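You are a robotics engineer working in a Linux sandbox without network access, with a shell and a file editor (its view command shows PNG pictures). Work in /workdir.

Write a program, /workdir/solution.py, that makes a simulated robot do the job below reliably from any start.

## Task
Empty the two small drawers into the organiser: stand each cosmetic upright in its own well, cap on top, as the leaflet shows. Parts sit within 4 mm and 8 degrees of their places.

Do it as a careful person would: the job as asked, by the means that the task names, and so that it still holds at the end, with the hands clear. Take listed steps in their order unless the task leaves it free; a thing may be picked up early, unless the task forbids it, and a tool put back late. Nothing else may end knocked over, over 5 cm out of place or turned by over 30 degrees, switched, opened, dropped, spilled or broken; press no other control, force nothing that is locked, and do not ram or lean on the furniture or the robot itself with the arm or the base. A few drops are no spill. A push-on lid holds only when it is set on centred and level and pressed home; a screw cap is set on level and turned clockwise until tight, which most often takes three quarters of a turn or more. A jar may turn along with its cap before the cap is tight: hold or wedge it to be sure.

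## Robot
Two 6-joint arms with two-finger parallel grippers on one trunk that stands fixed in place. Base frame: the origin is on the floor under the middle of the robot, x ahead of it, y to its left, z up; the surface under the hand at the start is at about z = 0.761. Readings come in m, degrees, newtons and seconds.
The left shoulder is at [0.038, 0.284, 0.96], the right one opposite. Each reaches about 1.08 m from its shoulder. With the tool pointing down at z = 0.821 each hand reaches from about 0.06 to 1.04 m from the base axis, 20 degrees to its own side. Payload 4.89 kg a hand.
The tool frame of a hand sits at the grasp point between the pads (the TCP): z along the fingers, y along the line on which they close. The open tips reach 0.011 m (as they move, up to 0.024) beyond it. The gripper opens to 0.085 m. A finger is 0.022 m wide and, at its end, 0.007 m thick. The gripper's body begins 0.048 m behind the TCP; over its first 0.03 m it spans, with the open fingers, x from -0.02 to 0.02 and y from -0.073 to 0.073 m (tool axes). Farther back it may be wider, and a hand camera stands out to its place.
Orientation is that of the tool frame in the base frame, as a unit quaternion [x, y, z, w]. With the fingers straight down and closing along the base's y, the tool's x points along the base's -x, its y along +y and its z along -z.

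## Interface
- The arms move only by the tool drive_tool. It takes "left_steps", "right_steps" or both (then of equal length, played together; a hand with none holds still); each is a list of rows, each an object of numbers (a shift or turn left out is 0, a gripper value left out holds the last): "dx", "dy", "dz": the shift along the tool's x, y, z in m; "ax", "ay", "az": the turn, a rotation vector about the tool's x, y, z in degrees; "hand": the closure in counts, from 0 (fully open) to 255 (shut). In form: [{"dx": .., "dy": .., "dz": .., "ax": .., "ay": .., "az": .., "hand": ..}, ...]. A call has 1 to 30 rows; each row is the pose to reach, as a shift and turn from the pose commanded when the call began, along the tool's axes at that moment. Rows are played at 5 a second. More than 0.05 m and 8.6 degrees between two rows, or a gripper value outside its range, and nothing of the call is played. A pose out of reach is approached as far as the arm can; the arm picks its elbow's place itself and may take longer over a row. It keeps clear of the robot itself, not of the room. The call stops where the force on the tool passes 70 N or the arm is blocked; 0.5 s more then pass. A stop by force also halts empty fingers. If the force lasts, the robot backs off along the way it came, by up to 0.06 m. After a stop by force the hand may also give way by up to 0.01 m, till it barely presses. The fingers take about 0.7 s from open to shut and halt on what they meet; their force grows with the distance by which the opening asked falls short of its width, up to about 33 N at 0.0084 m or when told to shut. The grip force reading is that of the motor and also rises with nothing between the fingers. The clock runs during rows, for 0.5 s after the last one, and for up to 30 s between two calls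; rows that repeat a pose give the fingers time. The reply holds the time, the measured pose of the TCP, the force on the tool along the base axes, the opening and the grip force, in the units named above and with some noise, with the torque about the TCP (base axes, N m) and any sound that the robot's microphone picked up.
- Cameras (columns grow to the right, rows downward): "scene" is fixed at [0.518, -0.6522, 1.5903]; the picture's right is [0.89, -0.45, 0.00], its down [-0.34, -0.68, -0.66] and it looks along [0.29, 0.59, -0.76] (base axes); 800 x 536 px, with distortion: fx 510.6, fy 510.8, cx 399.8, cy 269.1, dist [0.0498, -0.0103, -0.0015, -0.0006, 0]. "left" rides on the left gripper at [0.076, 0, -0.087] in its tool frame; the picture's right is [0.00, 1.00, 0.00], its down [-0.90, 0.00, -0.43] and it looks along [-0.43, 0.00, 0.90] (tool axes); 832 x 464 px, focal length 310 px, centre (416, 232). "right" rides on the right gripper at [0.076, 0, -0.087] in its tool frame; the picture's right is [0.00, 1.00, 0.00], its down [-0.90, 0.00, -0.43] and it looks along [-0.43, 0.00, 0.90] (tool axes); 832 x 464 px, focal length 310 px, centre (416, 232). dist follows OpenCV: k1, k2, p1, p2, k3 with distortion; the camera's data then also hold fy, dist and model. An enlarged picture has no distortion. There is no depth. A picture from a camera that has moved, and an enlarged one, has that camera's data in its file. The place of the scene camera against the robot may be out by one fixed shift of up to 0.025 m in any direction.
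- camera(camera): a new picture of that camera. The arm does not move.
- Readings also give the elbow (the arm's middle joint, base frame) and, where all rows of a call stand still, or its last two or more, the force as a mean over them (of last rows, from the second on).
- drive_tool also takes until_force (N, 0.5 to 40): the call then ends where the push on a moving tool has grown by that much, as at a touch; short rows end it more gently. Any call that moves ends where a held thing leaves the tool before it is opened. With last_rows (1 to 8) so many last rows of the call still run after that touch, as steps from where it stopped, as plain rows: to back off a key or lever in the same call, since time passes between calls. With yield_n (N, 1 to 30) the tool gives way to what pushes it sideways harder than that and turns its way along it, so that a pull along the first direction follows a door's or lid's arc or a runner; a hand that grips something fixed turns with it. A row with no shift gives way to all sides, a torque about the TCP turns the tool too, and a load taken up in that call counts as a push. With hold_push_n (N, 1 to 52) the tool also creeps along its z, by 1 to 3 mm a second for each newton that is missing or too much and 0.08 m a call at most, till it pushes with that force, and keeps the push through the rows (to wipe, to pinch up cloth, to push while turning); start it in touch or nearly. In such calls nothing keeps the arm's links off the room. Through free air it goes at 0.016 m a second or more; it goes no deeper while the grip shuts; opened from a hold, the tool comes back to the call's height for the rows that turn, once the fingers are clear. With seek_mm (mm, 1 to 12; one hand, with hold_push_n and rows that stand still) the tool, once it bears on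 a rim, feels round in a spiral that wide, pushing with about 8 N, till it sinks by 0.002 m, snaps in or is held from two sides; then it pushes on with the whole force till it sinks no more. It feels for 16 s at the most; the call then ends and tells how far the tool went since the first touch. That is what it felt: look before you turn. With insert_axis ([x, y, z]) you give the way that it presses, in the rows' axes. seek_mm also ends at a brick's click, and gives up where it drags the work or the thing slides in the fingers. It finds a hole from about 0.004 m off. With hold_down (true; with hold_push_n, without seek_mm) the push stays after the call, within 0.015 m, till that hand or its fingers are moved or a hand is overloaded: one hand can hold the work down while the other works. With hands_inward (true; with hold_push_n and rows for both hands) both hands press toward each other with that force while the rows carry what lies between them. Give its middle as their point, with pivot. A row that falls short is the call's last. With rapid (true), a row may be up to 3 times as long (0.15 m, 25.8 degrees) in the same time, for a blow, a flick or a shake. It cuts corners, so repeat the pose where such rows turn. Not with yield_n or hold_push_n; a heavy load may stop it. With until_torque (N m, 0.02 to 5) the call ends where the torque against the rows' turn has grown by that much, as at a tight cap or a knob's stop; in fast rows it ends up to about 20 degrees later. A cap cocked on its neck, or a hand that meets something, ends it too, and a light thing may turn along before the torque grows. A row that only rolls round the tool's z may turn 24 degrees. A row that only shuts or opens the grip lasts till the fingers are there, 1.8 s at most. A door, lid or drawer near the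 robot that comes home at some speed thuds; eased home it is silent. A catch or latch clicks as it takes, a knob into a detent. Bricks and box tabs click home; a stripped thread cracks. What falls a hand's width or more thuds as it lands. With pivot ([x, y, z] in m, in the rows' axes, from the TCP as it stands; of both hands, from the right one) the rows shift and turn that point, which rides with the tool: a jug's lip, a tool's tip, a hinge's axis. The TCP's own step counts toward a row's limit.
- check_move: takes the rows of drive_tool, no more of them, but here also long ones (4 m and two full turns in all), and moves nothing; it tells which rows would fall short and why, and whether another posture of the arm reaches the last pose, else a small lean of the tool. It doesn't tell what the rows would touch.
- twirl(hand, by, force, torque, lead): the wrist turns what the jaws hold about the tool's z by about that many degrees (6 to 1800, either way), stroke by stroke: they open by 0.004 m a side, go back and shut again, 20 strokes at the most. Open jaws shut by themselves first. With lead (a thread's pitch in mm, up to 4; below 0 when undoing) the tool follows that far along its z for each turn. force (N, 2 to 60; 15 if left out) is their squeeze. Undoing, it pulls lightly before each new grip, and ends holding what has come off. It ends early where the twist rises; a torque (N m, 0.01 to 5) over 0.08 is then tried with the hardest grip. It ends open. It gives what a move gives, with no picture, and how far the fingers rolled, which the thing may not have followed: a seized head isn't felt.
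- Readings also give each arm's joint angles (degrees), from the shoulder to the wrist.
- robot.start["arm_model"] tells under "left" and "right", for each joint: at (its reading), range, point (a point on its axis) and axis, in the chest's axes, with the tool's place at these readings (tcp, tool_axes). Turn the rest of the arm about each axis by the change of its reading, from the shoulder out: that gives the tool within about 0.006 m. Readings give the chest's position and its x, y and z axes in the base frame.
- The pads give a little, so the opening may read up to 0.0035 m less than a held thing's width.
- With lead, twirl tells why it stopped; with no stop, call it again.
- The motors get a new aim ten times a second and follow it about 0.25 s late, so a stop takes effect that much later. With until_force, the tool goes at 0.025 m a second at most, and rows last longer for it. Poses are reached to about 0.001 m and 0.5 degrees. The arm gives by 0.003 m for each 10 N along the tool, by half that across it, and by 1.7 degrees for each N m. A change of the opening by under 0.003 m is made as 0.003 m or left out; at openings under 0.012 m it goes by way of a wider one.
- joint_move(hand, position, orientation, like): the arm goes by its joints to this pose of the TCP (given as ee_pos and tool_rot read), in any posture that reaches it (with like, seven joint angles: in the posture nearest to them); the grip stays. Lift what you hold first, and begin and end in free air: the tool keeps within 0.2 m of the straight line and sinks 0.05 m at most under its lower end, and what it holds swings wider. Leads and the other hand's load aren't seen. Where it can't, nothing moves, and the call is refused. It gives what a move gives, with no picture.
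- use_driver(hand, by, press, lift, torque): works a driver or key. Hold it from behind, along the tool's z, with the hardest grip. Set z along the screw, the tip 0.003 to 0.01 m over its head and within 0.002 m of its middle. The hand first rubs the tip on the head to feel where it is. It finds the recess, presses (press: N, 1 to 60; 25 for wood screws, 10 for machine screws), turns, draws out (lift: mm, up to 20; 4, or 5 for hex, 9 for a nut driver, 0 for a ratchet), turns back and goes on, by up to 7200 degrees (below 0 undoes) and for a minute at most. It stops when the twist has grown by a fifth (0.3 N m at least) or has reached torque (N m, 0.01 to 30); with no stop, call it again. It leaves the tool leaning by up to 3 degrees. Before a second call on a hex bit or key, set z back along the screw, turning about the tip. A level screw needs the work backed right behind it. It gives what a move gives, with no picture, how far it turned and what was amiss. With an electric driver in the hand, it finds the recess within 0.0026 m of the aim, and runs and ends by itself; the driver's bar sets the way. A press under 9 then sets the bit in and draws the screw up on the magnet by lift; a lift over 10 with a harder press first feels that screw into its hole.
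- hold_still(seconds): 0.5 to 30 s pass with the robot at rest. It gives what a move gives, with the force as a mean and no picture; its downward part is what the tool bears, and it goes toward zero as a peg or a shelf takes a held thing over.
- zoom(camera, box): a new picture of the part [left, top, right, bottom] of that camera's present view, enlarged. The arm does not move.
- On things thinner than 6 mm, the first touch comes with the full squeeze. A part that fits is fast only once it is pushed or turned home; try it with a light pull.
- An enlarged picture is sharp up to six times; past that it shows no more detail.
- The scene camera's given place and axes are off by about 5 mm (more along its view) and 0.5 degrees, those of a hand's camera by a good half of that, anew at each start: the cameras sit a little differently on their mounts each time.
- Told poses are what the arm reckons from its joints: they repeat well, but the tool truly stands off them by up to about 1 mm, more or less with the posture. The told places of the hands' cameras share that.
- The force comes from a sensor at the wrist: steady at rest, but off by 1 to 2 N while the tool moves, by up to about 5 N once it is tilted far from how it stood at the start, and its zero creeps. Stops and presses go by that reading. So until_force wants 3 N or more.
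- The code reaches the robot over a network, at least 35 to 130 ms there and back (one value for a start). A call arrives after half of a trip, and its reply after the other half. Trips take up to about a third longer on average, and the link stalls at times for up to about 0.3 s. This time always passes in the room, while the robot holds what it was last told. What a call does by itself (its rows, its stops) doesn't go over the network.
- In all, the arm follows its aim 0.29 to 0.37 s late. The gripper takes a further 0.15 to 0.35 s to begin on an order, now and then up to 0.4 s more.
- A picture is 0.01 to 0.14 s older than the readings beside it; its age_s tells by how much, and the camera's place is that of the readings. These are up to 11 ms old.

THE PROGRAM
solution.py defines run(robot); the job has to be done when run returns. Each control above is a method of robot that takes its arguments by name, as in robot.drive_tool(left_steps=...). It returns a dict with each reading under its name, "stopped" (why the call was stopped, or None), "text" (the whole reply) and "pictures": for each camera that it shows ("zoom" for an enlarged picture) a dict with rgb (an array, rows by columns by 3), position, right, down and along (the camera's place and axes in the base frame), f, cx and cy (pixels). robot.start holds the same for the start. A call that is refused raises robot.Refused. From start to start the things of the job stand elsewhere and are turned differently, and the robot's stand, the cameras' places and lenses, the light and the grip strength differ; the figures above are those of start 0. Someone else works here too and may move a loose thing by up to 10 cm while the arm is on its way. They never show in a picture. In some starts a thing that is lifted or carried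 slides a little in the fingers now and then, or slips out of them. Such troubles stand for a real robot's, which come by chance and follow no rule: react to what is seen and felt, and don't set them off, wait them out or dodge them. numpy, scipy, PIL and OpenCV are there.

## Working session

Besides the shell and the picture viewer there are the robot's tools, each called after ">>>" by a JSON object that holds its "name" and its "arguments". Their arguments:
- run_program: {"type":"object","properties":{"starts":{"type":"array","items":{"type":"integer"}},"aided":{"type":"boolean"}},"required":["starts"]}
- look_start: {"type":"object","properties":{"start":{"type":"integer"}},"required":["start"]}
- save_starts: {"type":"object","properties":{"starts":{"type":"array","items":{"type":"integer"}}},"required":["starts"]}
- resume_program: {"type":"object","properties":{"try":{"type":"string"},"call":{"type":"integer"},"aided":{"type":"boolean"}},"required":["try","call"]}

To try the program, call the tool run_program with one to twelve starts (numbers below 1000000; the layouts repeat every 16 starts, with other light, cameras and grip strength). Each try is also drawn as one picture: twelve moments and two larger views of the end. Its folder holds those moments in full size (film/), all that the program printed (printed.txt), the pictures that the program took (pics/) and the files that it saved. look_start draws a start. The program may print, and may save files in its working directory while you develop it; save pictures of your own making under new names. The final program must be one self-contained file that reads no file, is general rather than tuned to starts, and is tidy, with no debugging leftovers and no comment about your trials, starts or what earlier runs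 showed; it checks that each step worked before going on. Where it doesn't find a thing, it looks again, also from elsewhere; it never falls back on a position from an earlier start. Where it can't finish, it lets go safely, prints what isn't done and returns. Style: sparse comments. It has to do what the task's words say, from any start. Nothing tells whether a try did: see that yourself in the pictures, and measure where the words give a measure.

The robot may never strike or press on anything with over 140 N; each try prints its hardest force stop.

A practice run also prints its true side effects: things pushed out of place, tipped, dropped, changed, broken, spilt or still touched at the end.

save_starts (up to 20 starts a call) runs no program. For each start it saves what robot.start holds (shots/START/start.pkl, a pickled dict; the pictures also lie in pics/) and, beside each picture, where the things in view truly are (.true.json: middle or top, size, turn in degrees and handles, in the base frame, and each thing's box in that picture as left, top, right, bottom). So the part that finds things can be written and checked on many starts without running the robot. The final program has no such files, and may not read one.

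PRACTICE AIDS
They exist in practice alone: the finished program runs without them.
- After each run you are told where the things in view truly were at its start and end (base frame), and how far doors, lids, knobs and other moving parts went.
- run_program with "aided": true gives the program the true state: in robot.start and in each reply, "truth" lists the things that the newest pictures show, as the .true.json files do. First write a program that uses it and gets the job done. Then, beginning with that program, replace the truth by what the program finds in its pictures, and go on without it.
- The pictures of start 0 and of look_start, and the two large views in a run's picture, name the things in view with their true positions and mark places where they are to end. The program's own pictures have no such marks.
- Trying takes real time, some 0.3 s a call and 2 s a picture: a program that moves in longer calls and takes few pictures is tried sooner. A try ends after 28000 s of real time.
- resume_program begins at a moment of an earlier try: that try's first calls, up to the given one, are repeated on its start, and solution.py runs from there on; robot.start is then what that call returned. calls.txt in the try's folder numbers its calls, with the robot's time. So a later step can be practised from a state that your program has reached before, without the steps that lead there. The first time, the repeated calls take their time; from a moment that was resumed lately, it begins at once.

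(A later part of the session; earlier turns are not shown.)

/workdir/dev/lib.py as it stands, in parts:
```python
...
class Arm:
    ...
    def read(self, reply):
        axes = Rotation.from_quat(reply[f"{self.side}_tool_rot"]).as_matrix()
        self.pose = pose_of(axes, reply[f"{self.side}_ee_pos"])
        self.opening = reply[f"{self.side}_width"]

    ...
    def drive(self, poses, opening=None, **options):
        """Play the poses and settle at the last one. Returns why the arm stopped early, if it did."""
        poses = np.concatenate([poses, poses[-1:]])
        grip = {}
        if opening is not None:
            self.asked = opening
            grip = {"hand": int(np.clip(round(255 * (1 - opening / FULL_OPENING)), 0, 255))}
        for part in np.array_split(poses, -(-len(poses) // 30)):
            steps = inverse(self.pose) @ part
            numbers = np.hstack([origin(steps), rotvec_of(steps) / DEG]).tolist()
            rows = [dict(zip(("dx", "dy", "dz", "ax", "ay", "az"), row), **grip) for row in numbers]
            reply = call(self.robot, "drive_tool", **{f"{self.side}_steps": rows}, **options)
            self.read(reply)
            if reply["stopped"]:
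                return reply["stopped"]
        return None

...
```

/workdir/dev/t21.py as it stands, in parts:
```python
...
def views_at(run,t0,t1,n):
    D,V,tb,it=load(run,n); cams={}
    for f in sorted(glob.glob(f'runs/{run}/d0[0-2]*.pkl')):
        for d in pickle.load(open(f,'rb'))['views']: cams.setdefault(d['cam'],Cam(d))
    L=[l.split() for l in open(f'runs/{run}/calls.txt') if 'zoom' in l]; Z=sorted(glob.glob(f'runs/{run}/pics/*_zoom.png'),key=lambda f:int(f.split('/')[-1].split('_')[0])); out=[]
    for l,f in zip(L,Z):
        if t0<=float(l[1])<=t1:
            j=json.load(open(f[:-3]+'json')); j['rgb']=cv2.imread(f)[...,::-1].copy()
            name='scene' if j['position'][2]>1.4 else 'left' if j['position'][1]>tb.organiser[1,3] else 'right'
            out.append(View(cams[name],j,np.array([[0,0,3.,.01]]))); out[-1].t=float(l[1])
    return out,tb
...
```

>>> {"name": "run_program", "arguments": {"starts": [48,49,50,51,52,53,54,55]}}

```text
start 48: the program ran to its end; ended at 549 s after 337 calls; force stops 0; side effects: none; picture: runs/018_start48/film.png
truly, at the start (base frame, m): cosmetics organiser middle [0.877, -0.115, 0.791], turned -90.0 degrees; banana lip balm middle [0.743, -0.387, 0.777], turned -86.0 degrees; blueberry lip balm middle [0.74, 0.229, 0.777], turned -92.0 degrees; melon lip balm middle [0.737, 0.082, 0.777], turned -84.0 degrees; brick lipstick middle [0.745, -0.315, 0.777], turned -96.0 degrees; lilac nail varnish middle [0.882, -0.462, 0.807], turned -120.0 degrees; mint nail varnish middle [0.83, 0.165, 0.807], turned 99.0 degrees; apricot nail varnish middle [0.747, -0.463, 0.807], turned -70.0 degrees; musk oil roller middle [0.742, 0.153, 0.779], turned -88.0 degrees; lime roll-on middle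 [0.883, -0.387, 0.814], turned -120.0 degrees; lotus cologne middle [0.867, -0.313, 0.777], turned -88.0 degrees; vetiver cologne middle [0.865, 0.082, 0.777], turned -92.0 degrees; night cream jar middle [0.905, 0.257, 0.791], turned 57.0 degrees; small drawer middle [0.797, -0.388, 0.786], turned -90.0 degrees; small drawer middle [0.793, 0.156, 0.786], turned -89.0 degrees; grey work board middle [0.799, -0.116, 0.76], turned -90.0 degrees
truly, at the end (base frame, m): cosmetics organiser middle [0.877, -0.115, 0.791], turned -90.0 degrees; banana lip balm middle [0.823, -0.034, 0.806], turned -86.0 degrees; blueberry lip balm middle [0.823, -0.089, 0.806], turned -108.0 degrees; melon lip balm middle [0.824, -0.142, 0.806], turned -86.0 degrees; brick lipstick middle [0.823, -0.196, 0.801], turned -78.0 degrees; lilac nail varnish middle [0.876, -0.035, 0.822], turned -101.0 degrees; mint nail varnish middle [0.877, -0.088, 0.822], turned 76.0 degrees; apricot nail varnish middle [0.877, -0.143, 0.822], turned -44.0 degrees; musk oil roller middle [0.878, -0.196, 0.816], turned -108.0 degrees; lime roll-on middle [0.93, -0.033, 0.844], turned -60.0 degrees; lotus cologne middle [0.932, -0.088, 0.848], turned -89.0 degrees; vetiver cologne middle [0.931, -0.142, 0.848], turned -91.0 degrees; night cream jar middle [0.932, -0.197, 0.821], turned 11.0 degrees; small drawer middle [0.797, -0.388, 0.786], turned -90.0 degrees; small drawer middle [0.793, 0.156, 0.786], turned -89.0 degrees; face wash tube cap middle [0.879, -0.569, 0.789], turned 88.0 degrees
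truly, parts that move: upper vanity chest drawer slides from 0 (shut) to 150 (open) mm: 0 at the start, 0 to 0 on the way, 0 at the end; lower vanity chest drawer slides from 0 (shut) to 150 (open) mm: 0 at the start, 0 to 0 on the way, 0 at the end

start 49: the program ran to its end; ended at 517 s after 320 calls; force stops 0; side effects: none; picture: runs/018_start49/film.png
truly, at the start (base frame, m): cosmetics organiser middle [0.916, -0.074, 0.786], turned -85.0 degrees; banana lip balm middle [0.806, -0.356, 0.772], turned -81.0 degrees; blueberry lip balm middle [0.751, 0.257, 0.772], turned -88.0 degrees; melon lip balm middle [0.761, 0.111, 0.772], turned -80.0 degrees; brick lipstick middle [0.802, -0.285, 0.772], turned -91.0 degrees; lilac nail varnish middle [0.95, -0.42, 0.802], turned -115.0 degrees; mint nail varnish middle [0.848, 0.206, 0.802], turned -69.0 degrees; apricot nail varnish middle [0.816, -0.432, 0.802], turned -65.0 degrees; musk oil roller middle [0.759, 0.182, 0.774], turned -84.0 degrees; lime roll-on middle [0.945, -0.345, 0.808], turned -115.0 degrees; lotus cologne middle [0.923, -0.272, 0.772], turned -83.0 degrees; vetiver cologne middle [0.888, 0.121, 0.772], turned -87.0 degrees; night cream jar middle [0.885, 0.271, 0.785], turned -40.0 degrees; small drawer middle [0.81, 0.189, 0.781], turned -85.0 degrees; small drawer middle [0.86, -0.353, 0.781], turned -85.0 degrees; grey work board middle [0.839, -0.082, 0.755], turned -85.0 degrees
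truly, at the end (base frame, m): cosmetics organiser middle [0.917, -0.074, 0.786], turned -85.0 degrees; banana lip balm middle [0.855, 0.002, 0.801], turned -82.0 degrees; blueberry lip balm middle [0.861, -0.053, 0.801], turned -106.0 degrees; melon lip balm middle [0.866, -0.107, 0.801], turned -81.0 degrees; brick lipstick middle [0.871, -0.16, 0.796], turned -74.0 degrees; lilac nail varnish middle [0.909, 0.007, 0.817], turned -95.0 degrees; mint nail varnish middle [0.914, -0.047, 0.817], turned -85.0 degrees; apricot nail varnish middle [0.919, -0.102, 0.817], turned -47.0 degrees; musk oil roller middle [0.924, -0.155, 0.811], turned -104.0 degrees; lime roll-on middle [0.962, 0.011, 0.838], turned -102.0 degrees; lotus cologne middle [0.968, -0.042, 0.843], turned -84.0 degrees; vetiver cologne middle [0.974, -0.097, 0.843], turned -85.0 degrees; night cream jar middle [0.978, -0.151, 0.815], turned -19.0 degrees; small drawer middle [0.81, 0.189, 0.781], turned -85.0 degrees; small drawer middle [0.86, -0.353, 0.781], turned -85.0 degrees; face wash tube cap middle [0.957, -0.527, 0.784], turned 93.0 degrees
truly, parts that move: upper vanity chest drawer slides from 0 (shut) to 150 (open) mm: 0 at the start, 0 to 0 on the way, 0 at the end; lower vanity chest drawer slides from 0 (shut) to 150 (open) mm: 0 at the start, 0 to 0 on the way, 0 at the end

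start 50: the program ran to its end; ended at 603 s after 351 calls; force stops 0; side effects: none; picture: runs/018_start50/film.png
truly, at the start (base frame, m): cosmetics organiser middle [0.901, -0.146, 0.793], turned -90.0 degrees; banana lip balm middle [0.763, -0.415, 0.78], turned -86.0 degrees; blueberry lip balm middle [0.77, 0.201, 0.78], turned -93.0 degrees; melon lip balm middle [0.764, 0.054, 0.78], turned -85.0 degrees; brick lipstick middle [0.766, -0.343, 0.78], turned -96.0 degrees; lilac nail varnish middle [0.9, -0.493, 0.809], turned -120.0 degrees; mint nail varnish middle [1.058, 0.019, 0.77], turned -59.0 degrees; apricot nail varnish middle [0.765, -0.492, 0.809], turned -70.0 degrees; musk oil roller middle [0.77, 0.125, 0.781], turned -89.0 degrees; lime roll-on middle [0.903, -0.418, 0.816], turned -120.0 degrees; lotus cologne middle [0.887, -0.343, 0.779], turned -88.0 degrees; vetiver cologne middle [0.893, 0.051, 0.779], turned -92.0 degrees; night cream jar middle [0.921, 0.17, 0.793], turned -7.0 degrees; small drawer middle [0.821, 0.127, 0.788], turned -90.0 degrees; small drawer middle [0.817, -0.417, 0.788], turned -90.0 degrees
truly, at the end (base frame, m): cosmetics organiser middle [0.901, -0.146, 0.793], turned -90.0 degrees; banana lip balm middle [0.847, -0.064, 0.809], turned -87.0 degrees; blueberry lip balm middle [0.847, -0.118, 0.809], turned -50.0 degrees; melon lip balm middle [0.847, -0.173, 0.809], turned -87.0 degrees; brick lipstick middle [0.846, -0.226, 0.804], turned -81.0 degrees; lilac nail varnish middle [0.901, -0.064, 0.824], turned -107.0 degrees; mint nail varnish middle [0.902, -0.119, 0.824], turned -109.0 degrees; apricot nail varnish middle [0.901, -0.172, 0.824], turned -44.0 degrees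; musk oil roller middle [0.901, -0.227, 0.819], turned -95.0 degrees; lime roll-on middle [0.956, -0.065, 0.846], turned -49.0 degrees; lotus cologne middle [0.955, -0.119, 0.85], turned -90.0 degrees; vetiver cologne middle [0.955, -0.172, 0.85], turned -91.0 degrees; night cream jar middle [0.955, -0.227, 0.823], turned -53.0 degrees; small drawer middle [0.817, -0.417, 0.788], turned -90.0 degrees; small drawer middle [0.821, 0.127, 0.788], turned -90.0 degrees; face wash tube cap middle [0.896, -0.6, 0.791], turned 88.0 degrees
truly, parts that move: upper vanity chest drawer slides from 0 (shut) to 150 (open) mm: 0 at the start, 0 to 0 on the way, 0 at the end; lower vanity chest drawer slides from 0 (shut) to 150 (open) mm: 0 at the start, 0 to 0 on the way, 0 at the end

start 51: the program ran to its end; ended at 513 s after 331 calls; force stops 0; side effects: none; picture: runs/018_start51/film.png
truly, at the start (base frame, m): cosmetics organiser middle [0.87, -0.127, 0.784], turned -89.0 degrees; banana lip balm middle [0.74, -0.4, 0.77], turned -85.0 degrees; blueberry lip balm middle [0.728, 0.215, 0.77], turned -92.0 degrees; melon lip balm middle [0.728, 0.068, 0.77], turned -84.0 degrees; brick lipstick middle [0.741, -0.329, 0.77], turned -95.0 degrees; lilac nail varnish middle [0.88, -0.474, 0.8], turned -119.0 degrees; mint nail varnish middle [0.971, 0.187, 0.789], turned -17.0 degrees; apricot nail varnish middle [0.745, -0.477, 0.8], turned -69.0 degrees; musk oil roller middle [0.731, 0.14, 0.772], turned -88.0 degrees; lime roll-on middle [0.88, -0.399, 0.807], turned -119.0 degrees; lotus cologne middle [0.862, -0.325, 0.77], turned -87.0 degrees; vetiver cologne middle [0.856, 0.069, 0.77], turned -91.0 degrees; night cream jar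 middle [0.889, 0.166, 0.784], turned 116.0 degrees; small drawer middle [0.782, 0.143, 0.779], turned -89.0 degrees; grey work board middle [0.792, -0.129, 0.753], turned -89.0 degrees
truly, at the end (base frame, m): cosmetics organiser middle [0.87, -0.127, 0.784], turned -89.0 degrees; banana lip balm middle [0.814, -0.047, 0.799], turned -85.0 degrees; blueberry lip balm middle [0.816, -0.101, 0.799], turned -108.0 degrees; melon lip balm middle [0.817, -0.155, 0.799], turned -115.0 degrees; brick lipstick middle [0.818, -0.209, 0.794], turned -77.0 degrees; lilac nail varnish middle [0.868, -0.047, 0.815], turned -99.0 degrees; mint nail varnish middle [0.87, -0.1, 0.815], turned -45.0 degrees; apricot nail varnish middle [0.87, -0.154, 0.815], turned -39.0 degrees; musk oil roller middle [0.872, -0.209, 0.809], turned -108.0 degrees; lime roll-on middle [0.923, -0.045, 0.837], turned -60.0 degrees; lotus cologne middle [0.924, -0.1, 0.841], turned -90.0 degrees; vetiver cologne middle [0.926, -0.154, 0.841], turned -89.0 degrees; night cream jar middle [0.926, -0.207, 0.814], turned 87.0 degrees; small drawer middle [0.782, 0.143, 0.779], turned -89.0 degrees; small drawer middle [0.794, -0.401, 0.779], turned -89.0 degrees; grey work board middle [0.792, -0.129, 0.753], turned -89.0 degrees
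truly, parts that move: upper vanity chest drawer slides from 0 (shut) to 150 (open) mm: 0 at the start, 0 to 0 on the way, 0 at the end; lower vanity chest drawer slides from 0 (shut) to 150 (open) mm: 0 at the start, 0 to 0 on the way, 0 at the end

start 52: the program ran to its end; ended at 539 s after 327 calls; force stops 0; side effects: none; picture: runs/018_start52/film.png
truly, at the start (base frame, m): cosmetics organiser middle [0.88, -0.067, 0.794], turned -89.0 degrees; banana lip balm middle [0.75, -0.34, 0.781], turned -85.0 degrees; blueberry lip balm middle [0.738, 0.275, 0.781], turned -92.0 degrees; melon lip balm middle [0.737, 0.129, 0.781], turned -84.0 degrees; brick lipstick middle [0.751, -0.269, 0.78], turned -95.0 degrees; lilac nail varnish middle [0.89, -0.414, 0.81], turned -119.0 degrees; mint nail varnish middle [0.891, 0.242, 0.81], turned -11.0 degrees; apricot nail varnish middle [0.755, -0.417, 0.81], turned -69.0 degrees; musk oil roller middle [0.74, 0.2, 0.782], turned -88.0 degrees; lime roll-on middle [0.89, -0.339, 0.817], turned -119.0 degrees; lotus cologne middle [0.873, -0.264, 0.78], turned -87.0 degrees; vetiver cologne middle [0.865, 0.13, 0.78], turned -91.0 degrees; night cream jar middle [0.966, 0.278, 0.787], turned 26.0 degrees; small drawer middle [0.791, 0.203, 0.789], turned -89.0 degrees; small drawer middle [0.804, -0.341, 0.789], turned -89.0 degrees
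truly, at the end (base frame, m): cosmetics organiser middle [0.88, -0.067, 0.794], turned -89.0 degrees; banana lip balm middle [0.824, 0.013, 0.81], turned -88.0 degrees; blueberry lip balm middle [0.826, -0.042, 0.81], turned -107.0 degrees; melon lip balm middle [0.827, -0.095, 0.81], turned -115.0 degrees; brick lipstick middle [0.828, -0.149, 0.805], turned -78.0 degrees; lilac nail varnish middle [0.879, 0.015, 0.825], turned -102.0 degrees; mint nail varnish middle [0.879, -0.04, 0.825], turned -37.0 degrees; apricot nail varnish middle [0.881, -0.094, 0.825], turned -44.0 degrees; musk oil roller middle [0.883, -0.148, 0.82], turned -108.0 degrees; lime roll-on middle [0.933, 0.015, 0.847], turned -59.0 degrees; lotus cologne middle [0.934, -0.039, 0.851], turned -90.0 degrees; vetiver cologne middle [0.936, -0.094, 0.851], turned -89.0 degrees; night cream jar middle [0.937, -0.146, 0.824], turned 5.0 degrees; small drawer middle [0.804, -0.341, 0.789], turned -89.0 degrees; small drawer middle [0.791, 0.203, 0.789], turned -89.0 degrees; face wash tube cap middle [0.896, -0.532, 0.792], turned 89.0 degrees
truly, parts that move: upper vanity chest drawer slides from 0 (shut) to 150 (open) mm: 0 at the start, 0 to 0 on the way, 0 at the end

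start 53: the program ran to its end; ended at 537 s after 321 calls; force stops 0; side effects: none; picture: runs/018_start53/film.png
truly, at the start (base frame, m): cosmetics organiser middle [0.856, -0.143, 0.801], turned -95.0 degrees; banana lip balm middle [0.696, -0.4, 0.787], turned -91.0 degrees; blueberry lip balm middle [0.754, 0.213, 0.787], turned -98.0 degrees; melon lip balm middle [0.737, 0.068, 0.787], turned -90.0 degrees; brick lipstick middle [0.705, -0.329, 0.787], turned -101.0 degrees; lilac nail varnish middle [0.826, -0.489, 0.817], turned -125.0 degrees; mint nail varnish middle [0.875, 0.208, 0.817], turned 149.0 degrees; apricot nail varnish middle [0.692, -0.476, 0.817], turned -75.0 degrees; musk oil roller middle [0.749, 0.138, 0.789], turned -94.0 degrees; lime roll-on middle [0.835, -0.414, 0.823], turned -125.0 degrees; lotus cologne middle [0.826, -0.338, 0.787], turned -93.0 degrees; vetiver cologne middle [0.864, 0.054, 0.787], turned -97.0 degrees; night cream jar middle [0.991, 0.07, 0.79], turned 123.0 degrees; small drawer middle [0.799, 0.135, 0.796], turned -95.0 degrees; small drawer middle [0.749, -0.406, 0.796], turned -95.0 degrees
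truly, at the end (base frame, m): cosmetics organiser middle [0.856, -0.143, 0.801], turned -95.0 degrees; banana lip balm middle [0.81, -0.057, 0.816], turned -93.0 degrees; blueberry lip balm middle [0.804, -0.112, 0.816], turned -99.0 degrees; melon lip balm middle [0.8, -0.165, 0.816], turned -91.0 degrees; brick lipstick middle [0.795, -0.219, 0.811], turned -84.0 degrees; lilac nail varnish middle [0.864, -0.062, 0.832], turned -111.0 degrees; mint nail varnish middle [0.859, -0.117, 0.832], turned 116.0 degrees; apricot nail varnish middle [0.854, -0.171, 0.832], turned -48.0 degrees; musk oil roller middle [0.849, -0.224, 0.826], turned -84.0 degrees; lime roll-on middle [0.918, -0.067, 0.853], turned -55.0 degrees; lotus cologne middle [0.913, -0.12, 0.858], turned -96.0 degrees; vetiver cologne middle [0.908, -0.174, 0.858], turned -96.0 degrees; night cream jar middle [0.902, -0.229, 0.831], turned 109.0 degrees; small drawer middle [0.749, -0.406, 0.796], turned -95.0 degrees; small drawer middle [0.799, 0.135, 0.796], turned -95.0 degrees; face wash tube cap middle [0.823, -0.599, 0.799], turned 83.0 degrees
truly, parts that move: upper vanity chest drawer slides from 0 (shut) to 150 (open) mm: 0 at the start, 0 to 0 on the way, 0 at the end; lower vanity chest drawer slides from 0 (shut) to 150 (open) mm: 0 at the start, 0 to 0 on the way, 0 at the end

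start 54: the program ran to its end; ended at 515 s after 295 calls; force stops 0; side effects: none; picture: runs/018_start54/film.png
truly, at the start (base frame, m): cosmetics organiser middle [0.887, 0.002, 0.794], turned -85.0 degrees; banana lip balm middle [0.776, -0.279, 0.78], turned -81.0 degrees; blueberry lip balm middle [0.722, 0.334, 0.78], turned -88.0 degrees; melon lip balm middle [0.732, 0.188, 0.78], turned -80.0 degrees; brick lipstick middle [0.773, -0.208, 0.78], turned -91.0 degrees; lilac nail varnish middle [0.921, -0.343, 0.81], turned -115.0 degrees; mint nail varnish middle [0.809, 0.371, 0.81], turned 14.0 degrees; apricot nail varnish middle [0.786, -0.355, 0.81], turned -65.0 degrees; musk oil roller middle [0.73, 0.259, 0.782], turned -84.0 degrees; lime roll-on middle [0.916, -0.268, 0.816], turned -115.0 degrees; lotus cologne middle [0.893, -0.195, 0.78], turned -83.0 degrees; vetiver cologne middle [0.859, 0.198, 0.78], turned -87.0 degrees; night cream jar middle [0.88, 0.356, 0.794], turned 64.0 degrees; small drawer middle [0.83, -0.276, 0.789], turned -85.0 degrees; grey work board middle [0.81, -0.005, 0.763], turned -85.0 degrees; small drawer middle [0.781, 0.266, 0.789], turned -85.0 degrees
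truly, at the end (base frame, m): cosmetics organiser middle [0.887, 0.002, 0.794], turned -85.0 degrees; banana lip balm middle [0.826, 0.079, 0.809], turned -81.0 degrees; blueberry lip balm middle [0.831, 0.025, 0.809], turned -104.0 degrees; melon lip balm middle [0.836, -0.03, 0.809], turned -111.0 degrees; brick lipstick middle [0.84, -0.083, 0.804], turned -73.0 degrees; lilac nail varnish middle [0.88, 0.082, 0.825], turned -112.0 degrees; mint nail varnish middle [0.884, 0.029, 0.825], turned -13.0 degrees; apricot nail varnish middle [0.889, -0.024, 0.825], turned -37.0 degrees; musk oil roller middle [0.895, -0.078, 0.819], turned -104.0 degrees; lime roll-on middle [0.935, 0.089, 0.846], turned -110.0 degrees; lotus cologne middle [0.939, 0.035, 0.851], turned -84.0 degrees; vetiver cologne middle [0.944, -0.019, 0.851], turned -85.0 degrees; night cream jar middle [0.95, -0.073, 0.824], turned 77.0 degrees; small drawer middle [0.781, 0.266, 0.789], turned -85.0 degrees; small drawer middle [0.83, -0.276, 0.789], turned -85.0 degrees; face wash tube cap middle [0.927, -0.45, 0.792], turned 93.0 degrees
truly, parts that move: upper vanity chest drawer slides from 0 (shut) to 150 (open) mm: 0 at the start, 0 to 0 on the way, 0 at the end; lower vanity chest drawer slides from 0 (shut) to 150 (open) mm: 0 at the start, 0 to 0 on the way, 0 at the end

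start 55: the program ran to its end; ended at 527 s after 322 calls; force stops 0; side effects: none; picture: runs/018_start55/film.png
truly, at the start (base frame, m): cosmetics organiser middle [0.9, -0.078, 0.787], turned -94.0 degrees; banana lip balm middle [0.744, -0.337, 0.773], turned -90.0 degrees; blueberry lip balm middle [0.792, 0.276, 0.773], turned -97.0 degrees; melon lip balm middle [0.777, 0.13, 0.773], turned -89.0 degrees; brick lipstick middle [0.753, -0.266, 0.773], turned -100.0 degrees; lilac nail varnish middle [0.876, -0.424, 0.803], turned -124.0 degrees; mint nail varnish middle [0.952, 0.23, 0.803], turned -69.0 degrees; apricot nail varnish middle [0.742, -0.414, 0.803], turned -74.0 degrees; musk oil roller middle [0.788, 0.201, 0.774], turned -93.0 degrees; lime roll-on middle [0.884, -0.35, 0.809], turned -124.0 degrees; lotus cologne middle [0.874, -0.274, 0.773], turned -92.0 degrees; vetiver cologne middle [0.905, 0.119, 0.773], turned -96.0 degrees; night cream jar middle [0.892, 0.275, 0.786], turned -125.0 degrees; small drawer middle [0.798, -0.343, 0.782], turned -94.0 degrees; grey work board middle [0.823, -0.072, 0.756], turned -94.0 degrees; small drawer middle [0.839, 0.199, 0.782], turned -94.0 degrees
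truly, at the end (base frame, m): cosmetics organiser middle [0.9, -0.078, 0.787], turned -94.0 degrees; banana lip balm middle [0.852, 0.007, 0.802], turned -91.0 degrees; blueberry lip balm middle [0.849, -0.047, 0.802], turned -98.0 degrees; melon lip balm middle [0.844, -0.101, 0.802], turned -91.0 degrees; brick lipstick middle [0.84, -0.155, 0.797], turned -81.0 degrees; lilac nail varnish middle [0.907, 0.002, 0.818], turned -114.0 degrees; mint nail varnish middle [0.902, -0.051, 0.818], turned -82.0 degrees; apricot nail varnish middle [0.898, -0.106, 0.818], turned -47.0 degrees; musk oil roller middle [0.894, -0.159, 0.812], turned -83.0 degrees; lime roll-on middle [0.96, -0.001, 0.839], turned -55.0 degrees; lotus cologne middle [0.957, -0.055, 0.843], turned -94.0 degrees; vetiver cologne middle [0.952, -0.109, 0.843], turned -95.0 degrees; night cream jar middle [0.949, -0.163, 0.816], turned 161.0 degrees; small drawer middle [0.839, 0.199, 0.782], turned -94.0 degrees; small drawer middle [0.798, -0.343, 0.782], turned -94.0 degrees; grey work board middle [0.823, -0.072, 0.756], turned -94.0 degrees
truly, parts that move: upper vanity chest drawer slides from 0 (shut) to 150 (open) mm: 0 at the start, 0 to 0 on the way, 0 at the end; lower vanity chest drawer slides from 0 (shut) to 150 (open) mm: 0 at the start, 0 to 0 on the way, 0 at the end
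```

```bash
cd /workdir; ls runs/018_start48 runs/018_start48/film; for d in runs/018_*; do echo $d: $(cat $d/printed.txt); done; du -sh runs/018_start48
```

```text
runs/018_start48:
calls.txt
film
film.png
pics
printed.txt
solution.py

runs/018_start48/film:
00_0s.png
01_29s.png
02_54s.png
03_87s.png
04_118s.png
05_152s.png
06_194s.png
07_246s.png
08_308s.png
09_365s.png
10_462s.png
11_549s.png
runs/018_start48:
runs/018_start49:
runs/018_start50:
runs/018_start51:
runs/018_start52:
runs/018_start53:
runs/018_start54:
runs/018_start55:
103M	runs/018_start48
```

View /workdir/runs/018_start50/film.png

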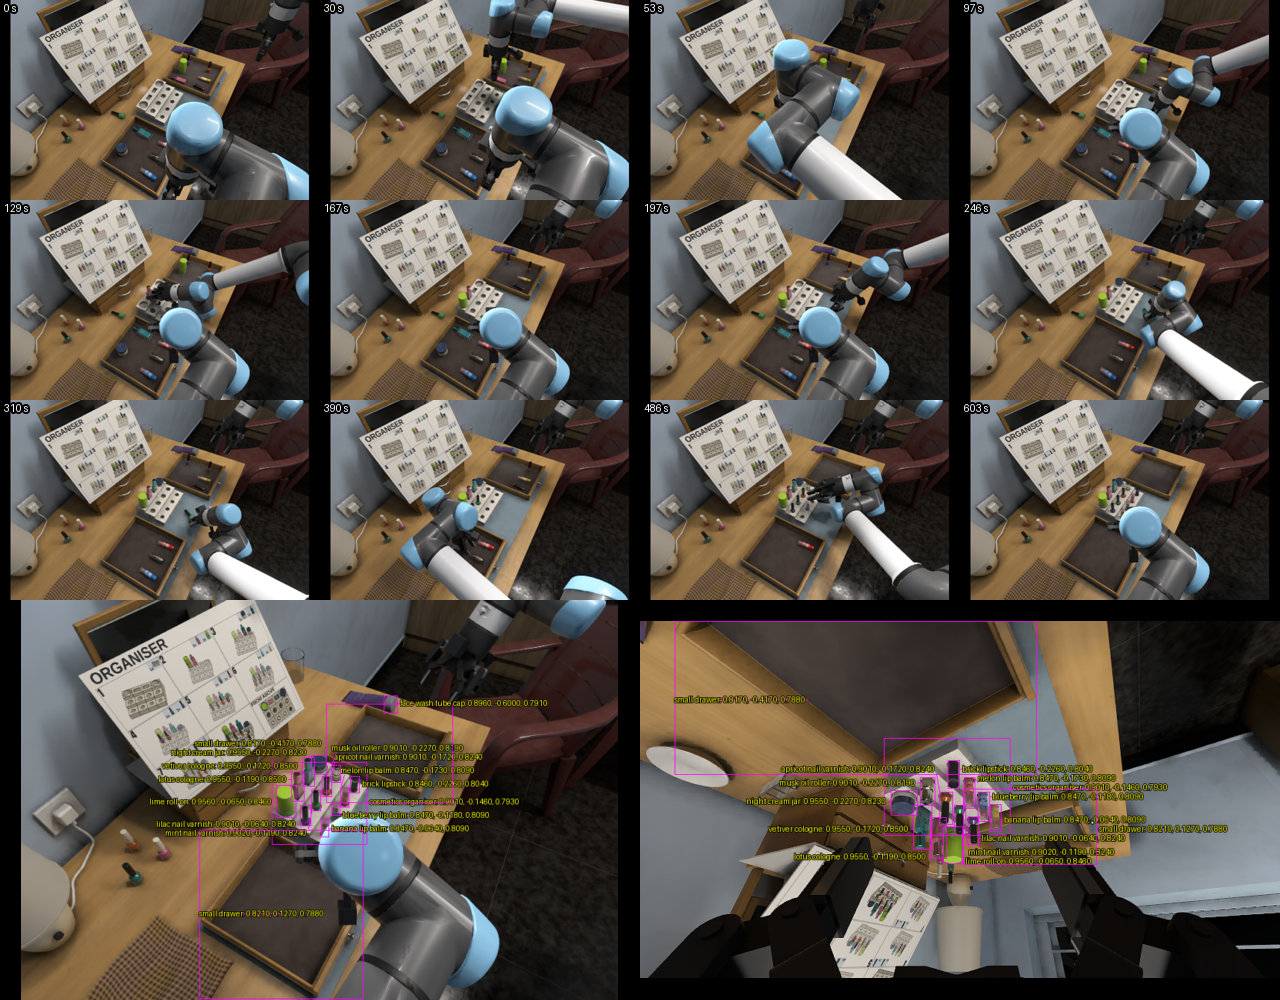

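```bash
cd /workdir && tail -42 runs/018_start48/calls.txt | head -6 | cut -c1-150; ls runs/018_start48/pics | tail -4; cat > dev/ends.py <<'E'
import sys,glob,re,cv2,numpy as np
T=[]
for d in sorted(glob.glob(f'/workdir/runs/{sys.argv[1]}_*')):
    L=open(d+'/calls.txt').read().strip().split('\n')
    k=max(i for i,l in enumerate(L) if 'drive_tool' in l); after=len(L)-1-k
    P=sorted(glob.glob(d+'/pics/*zoom*.png'))[-after:]
    for p in P[1:3]:
        im=cv2.imread(p); h,w=im.shape[:2]; im=cv2.resize(im[h//2-130:h//2+110,w//2-130:w//2+130],(390,360),interpolation=cv2.INTER_CUBIC)
        cv2.putText(im,d.split('start')[1],(5,25),0,.8,(0,0,255),2); T.append(im)
while len(T)%4: T.append(T[0]*0)
cv2.imwrite('/workdir/m.png',np.vstack([np.hstack(T[i:i+4]) for i in range(0,len(T),4)]))
E
python3 dev/ends.py 018
```

```text
296 535.1 s zoom
297 535.2 s zoom
298 539.5 s drive_tool
299 539.5 s zoom
300 539.6 s zoom
301 539.7 s zoom
377_zoom.json
377_zoom.png
378_zoom.json
378_zoom.png
```

View /workdir/m.png

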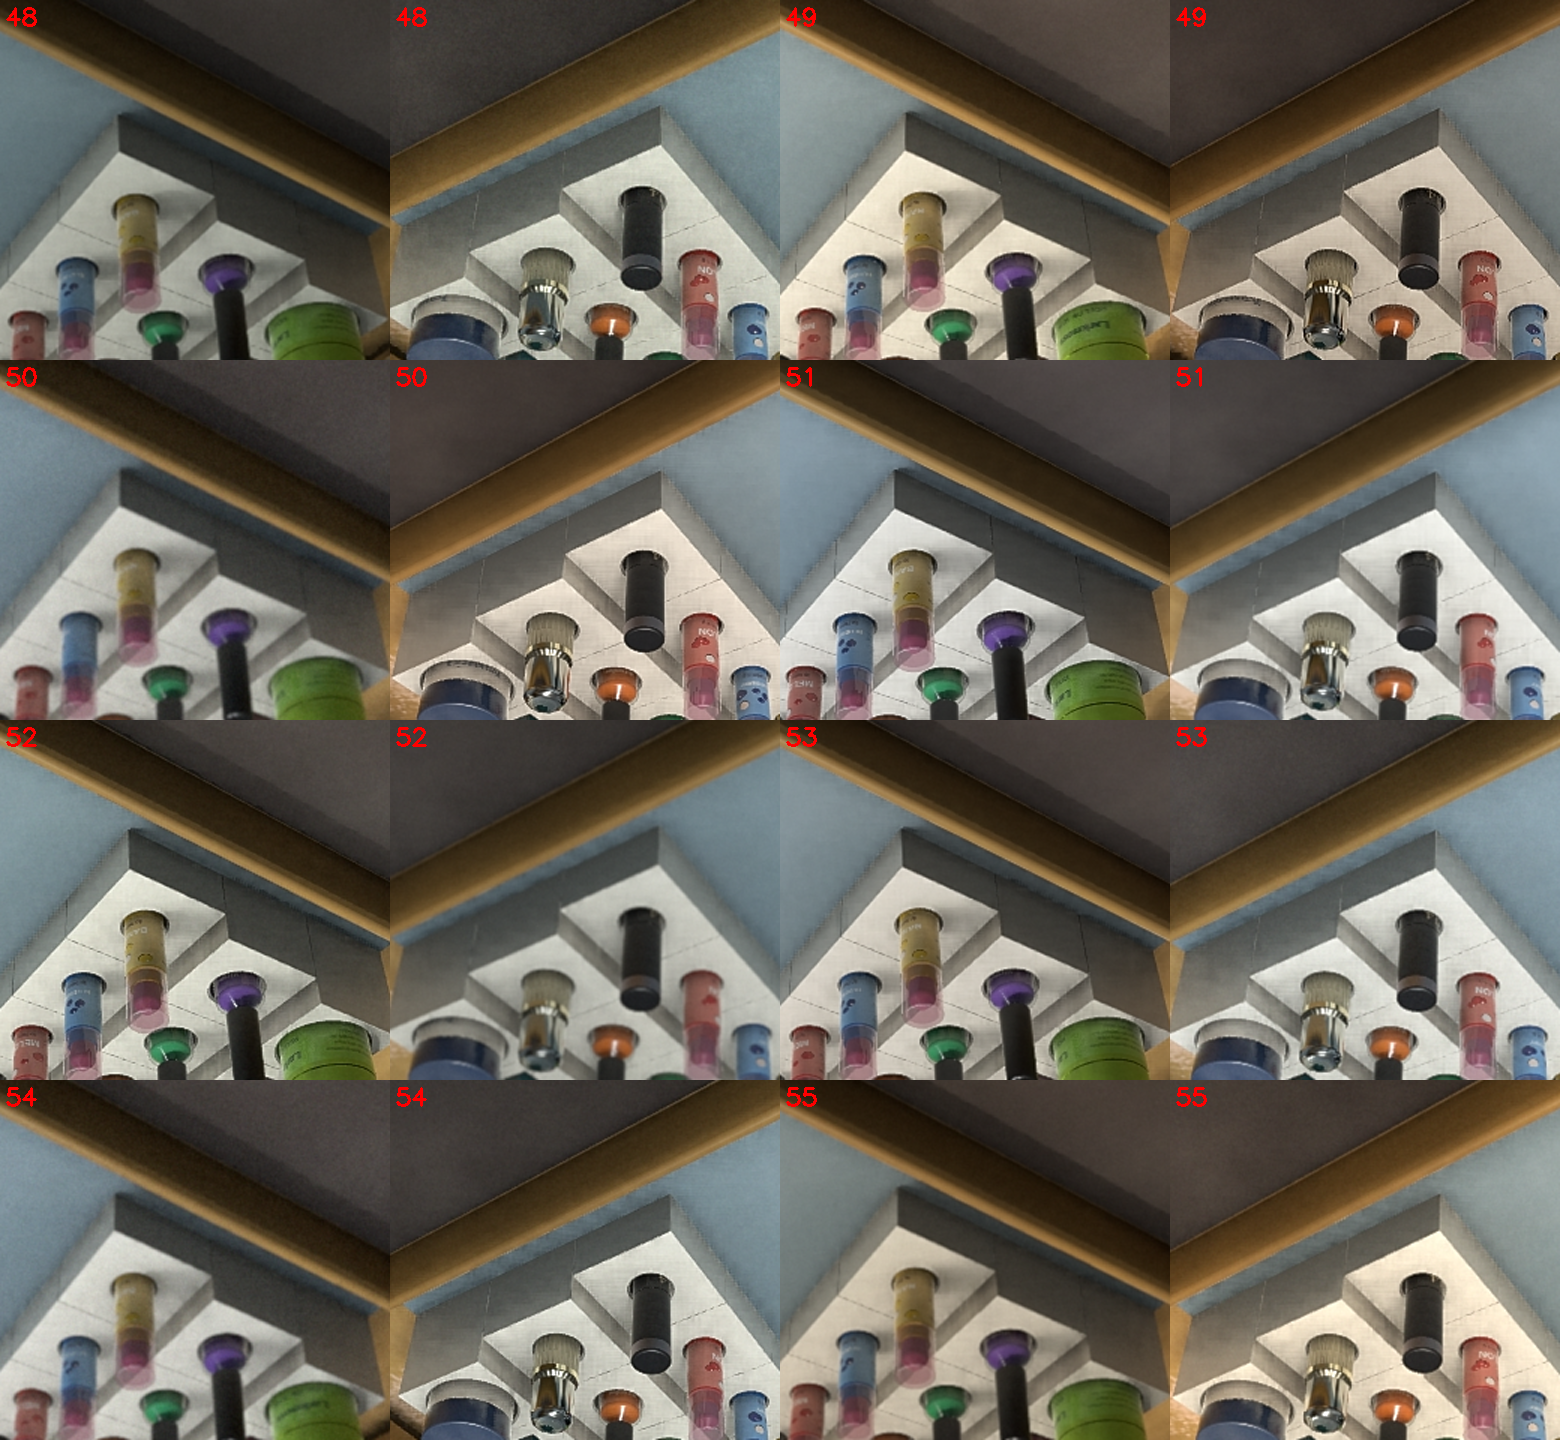

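```bash
cd /workdir && python3 - <<'E'
s=open('dev/ends.py').read()
s=s.replace("for p in P[1:3]:","for p in P[2:3]:").replace("im=cv2.resize(im[h//2-130:h//2+110,w//2-130:w//2+130],(390,360),interpolation=cv2.INTER_CUBIC)","im=im[h-300:,w//2-190:w//2+200][::-1,::-1].copy()")
open('dev/ends.py','w').write(s)
E
python3 dev/ends.py 018; cp m.png ends018.png
```

```text
(no output)
```

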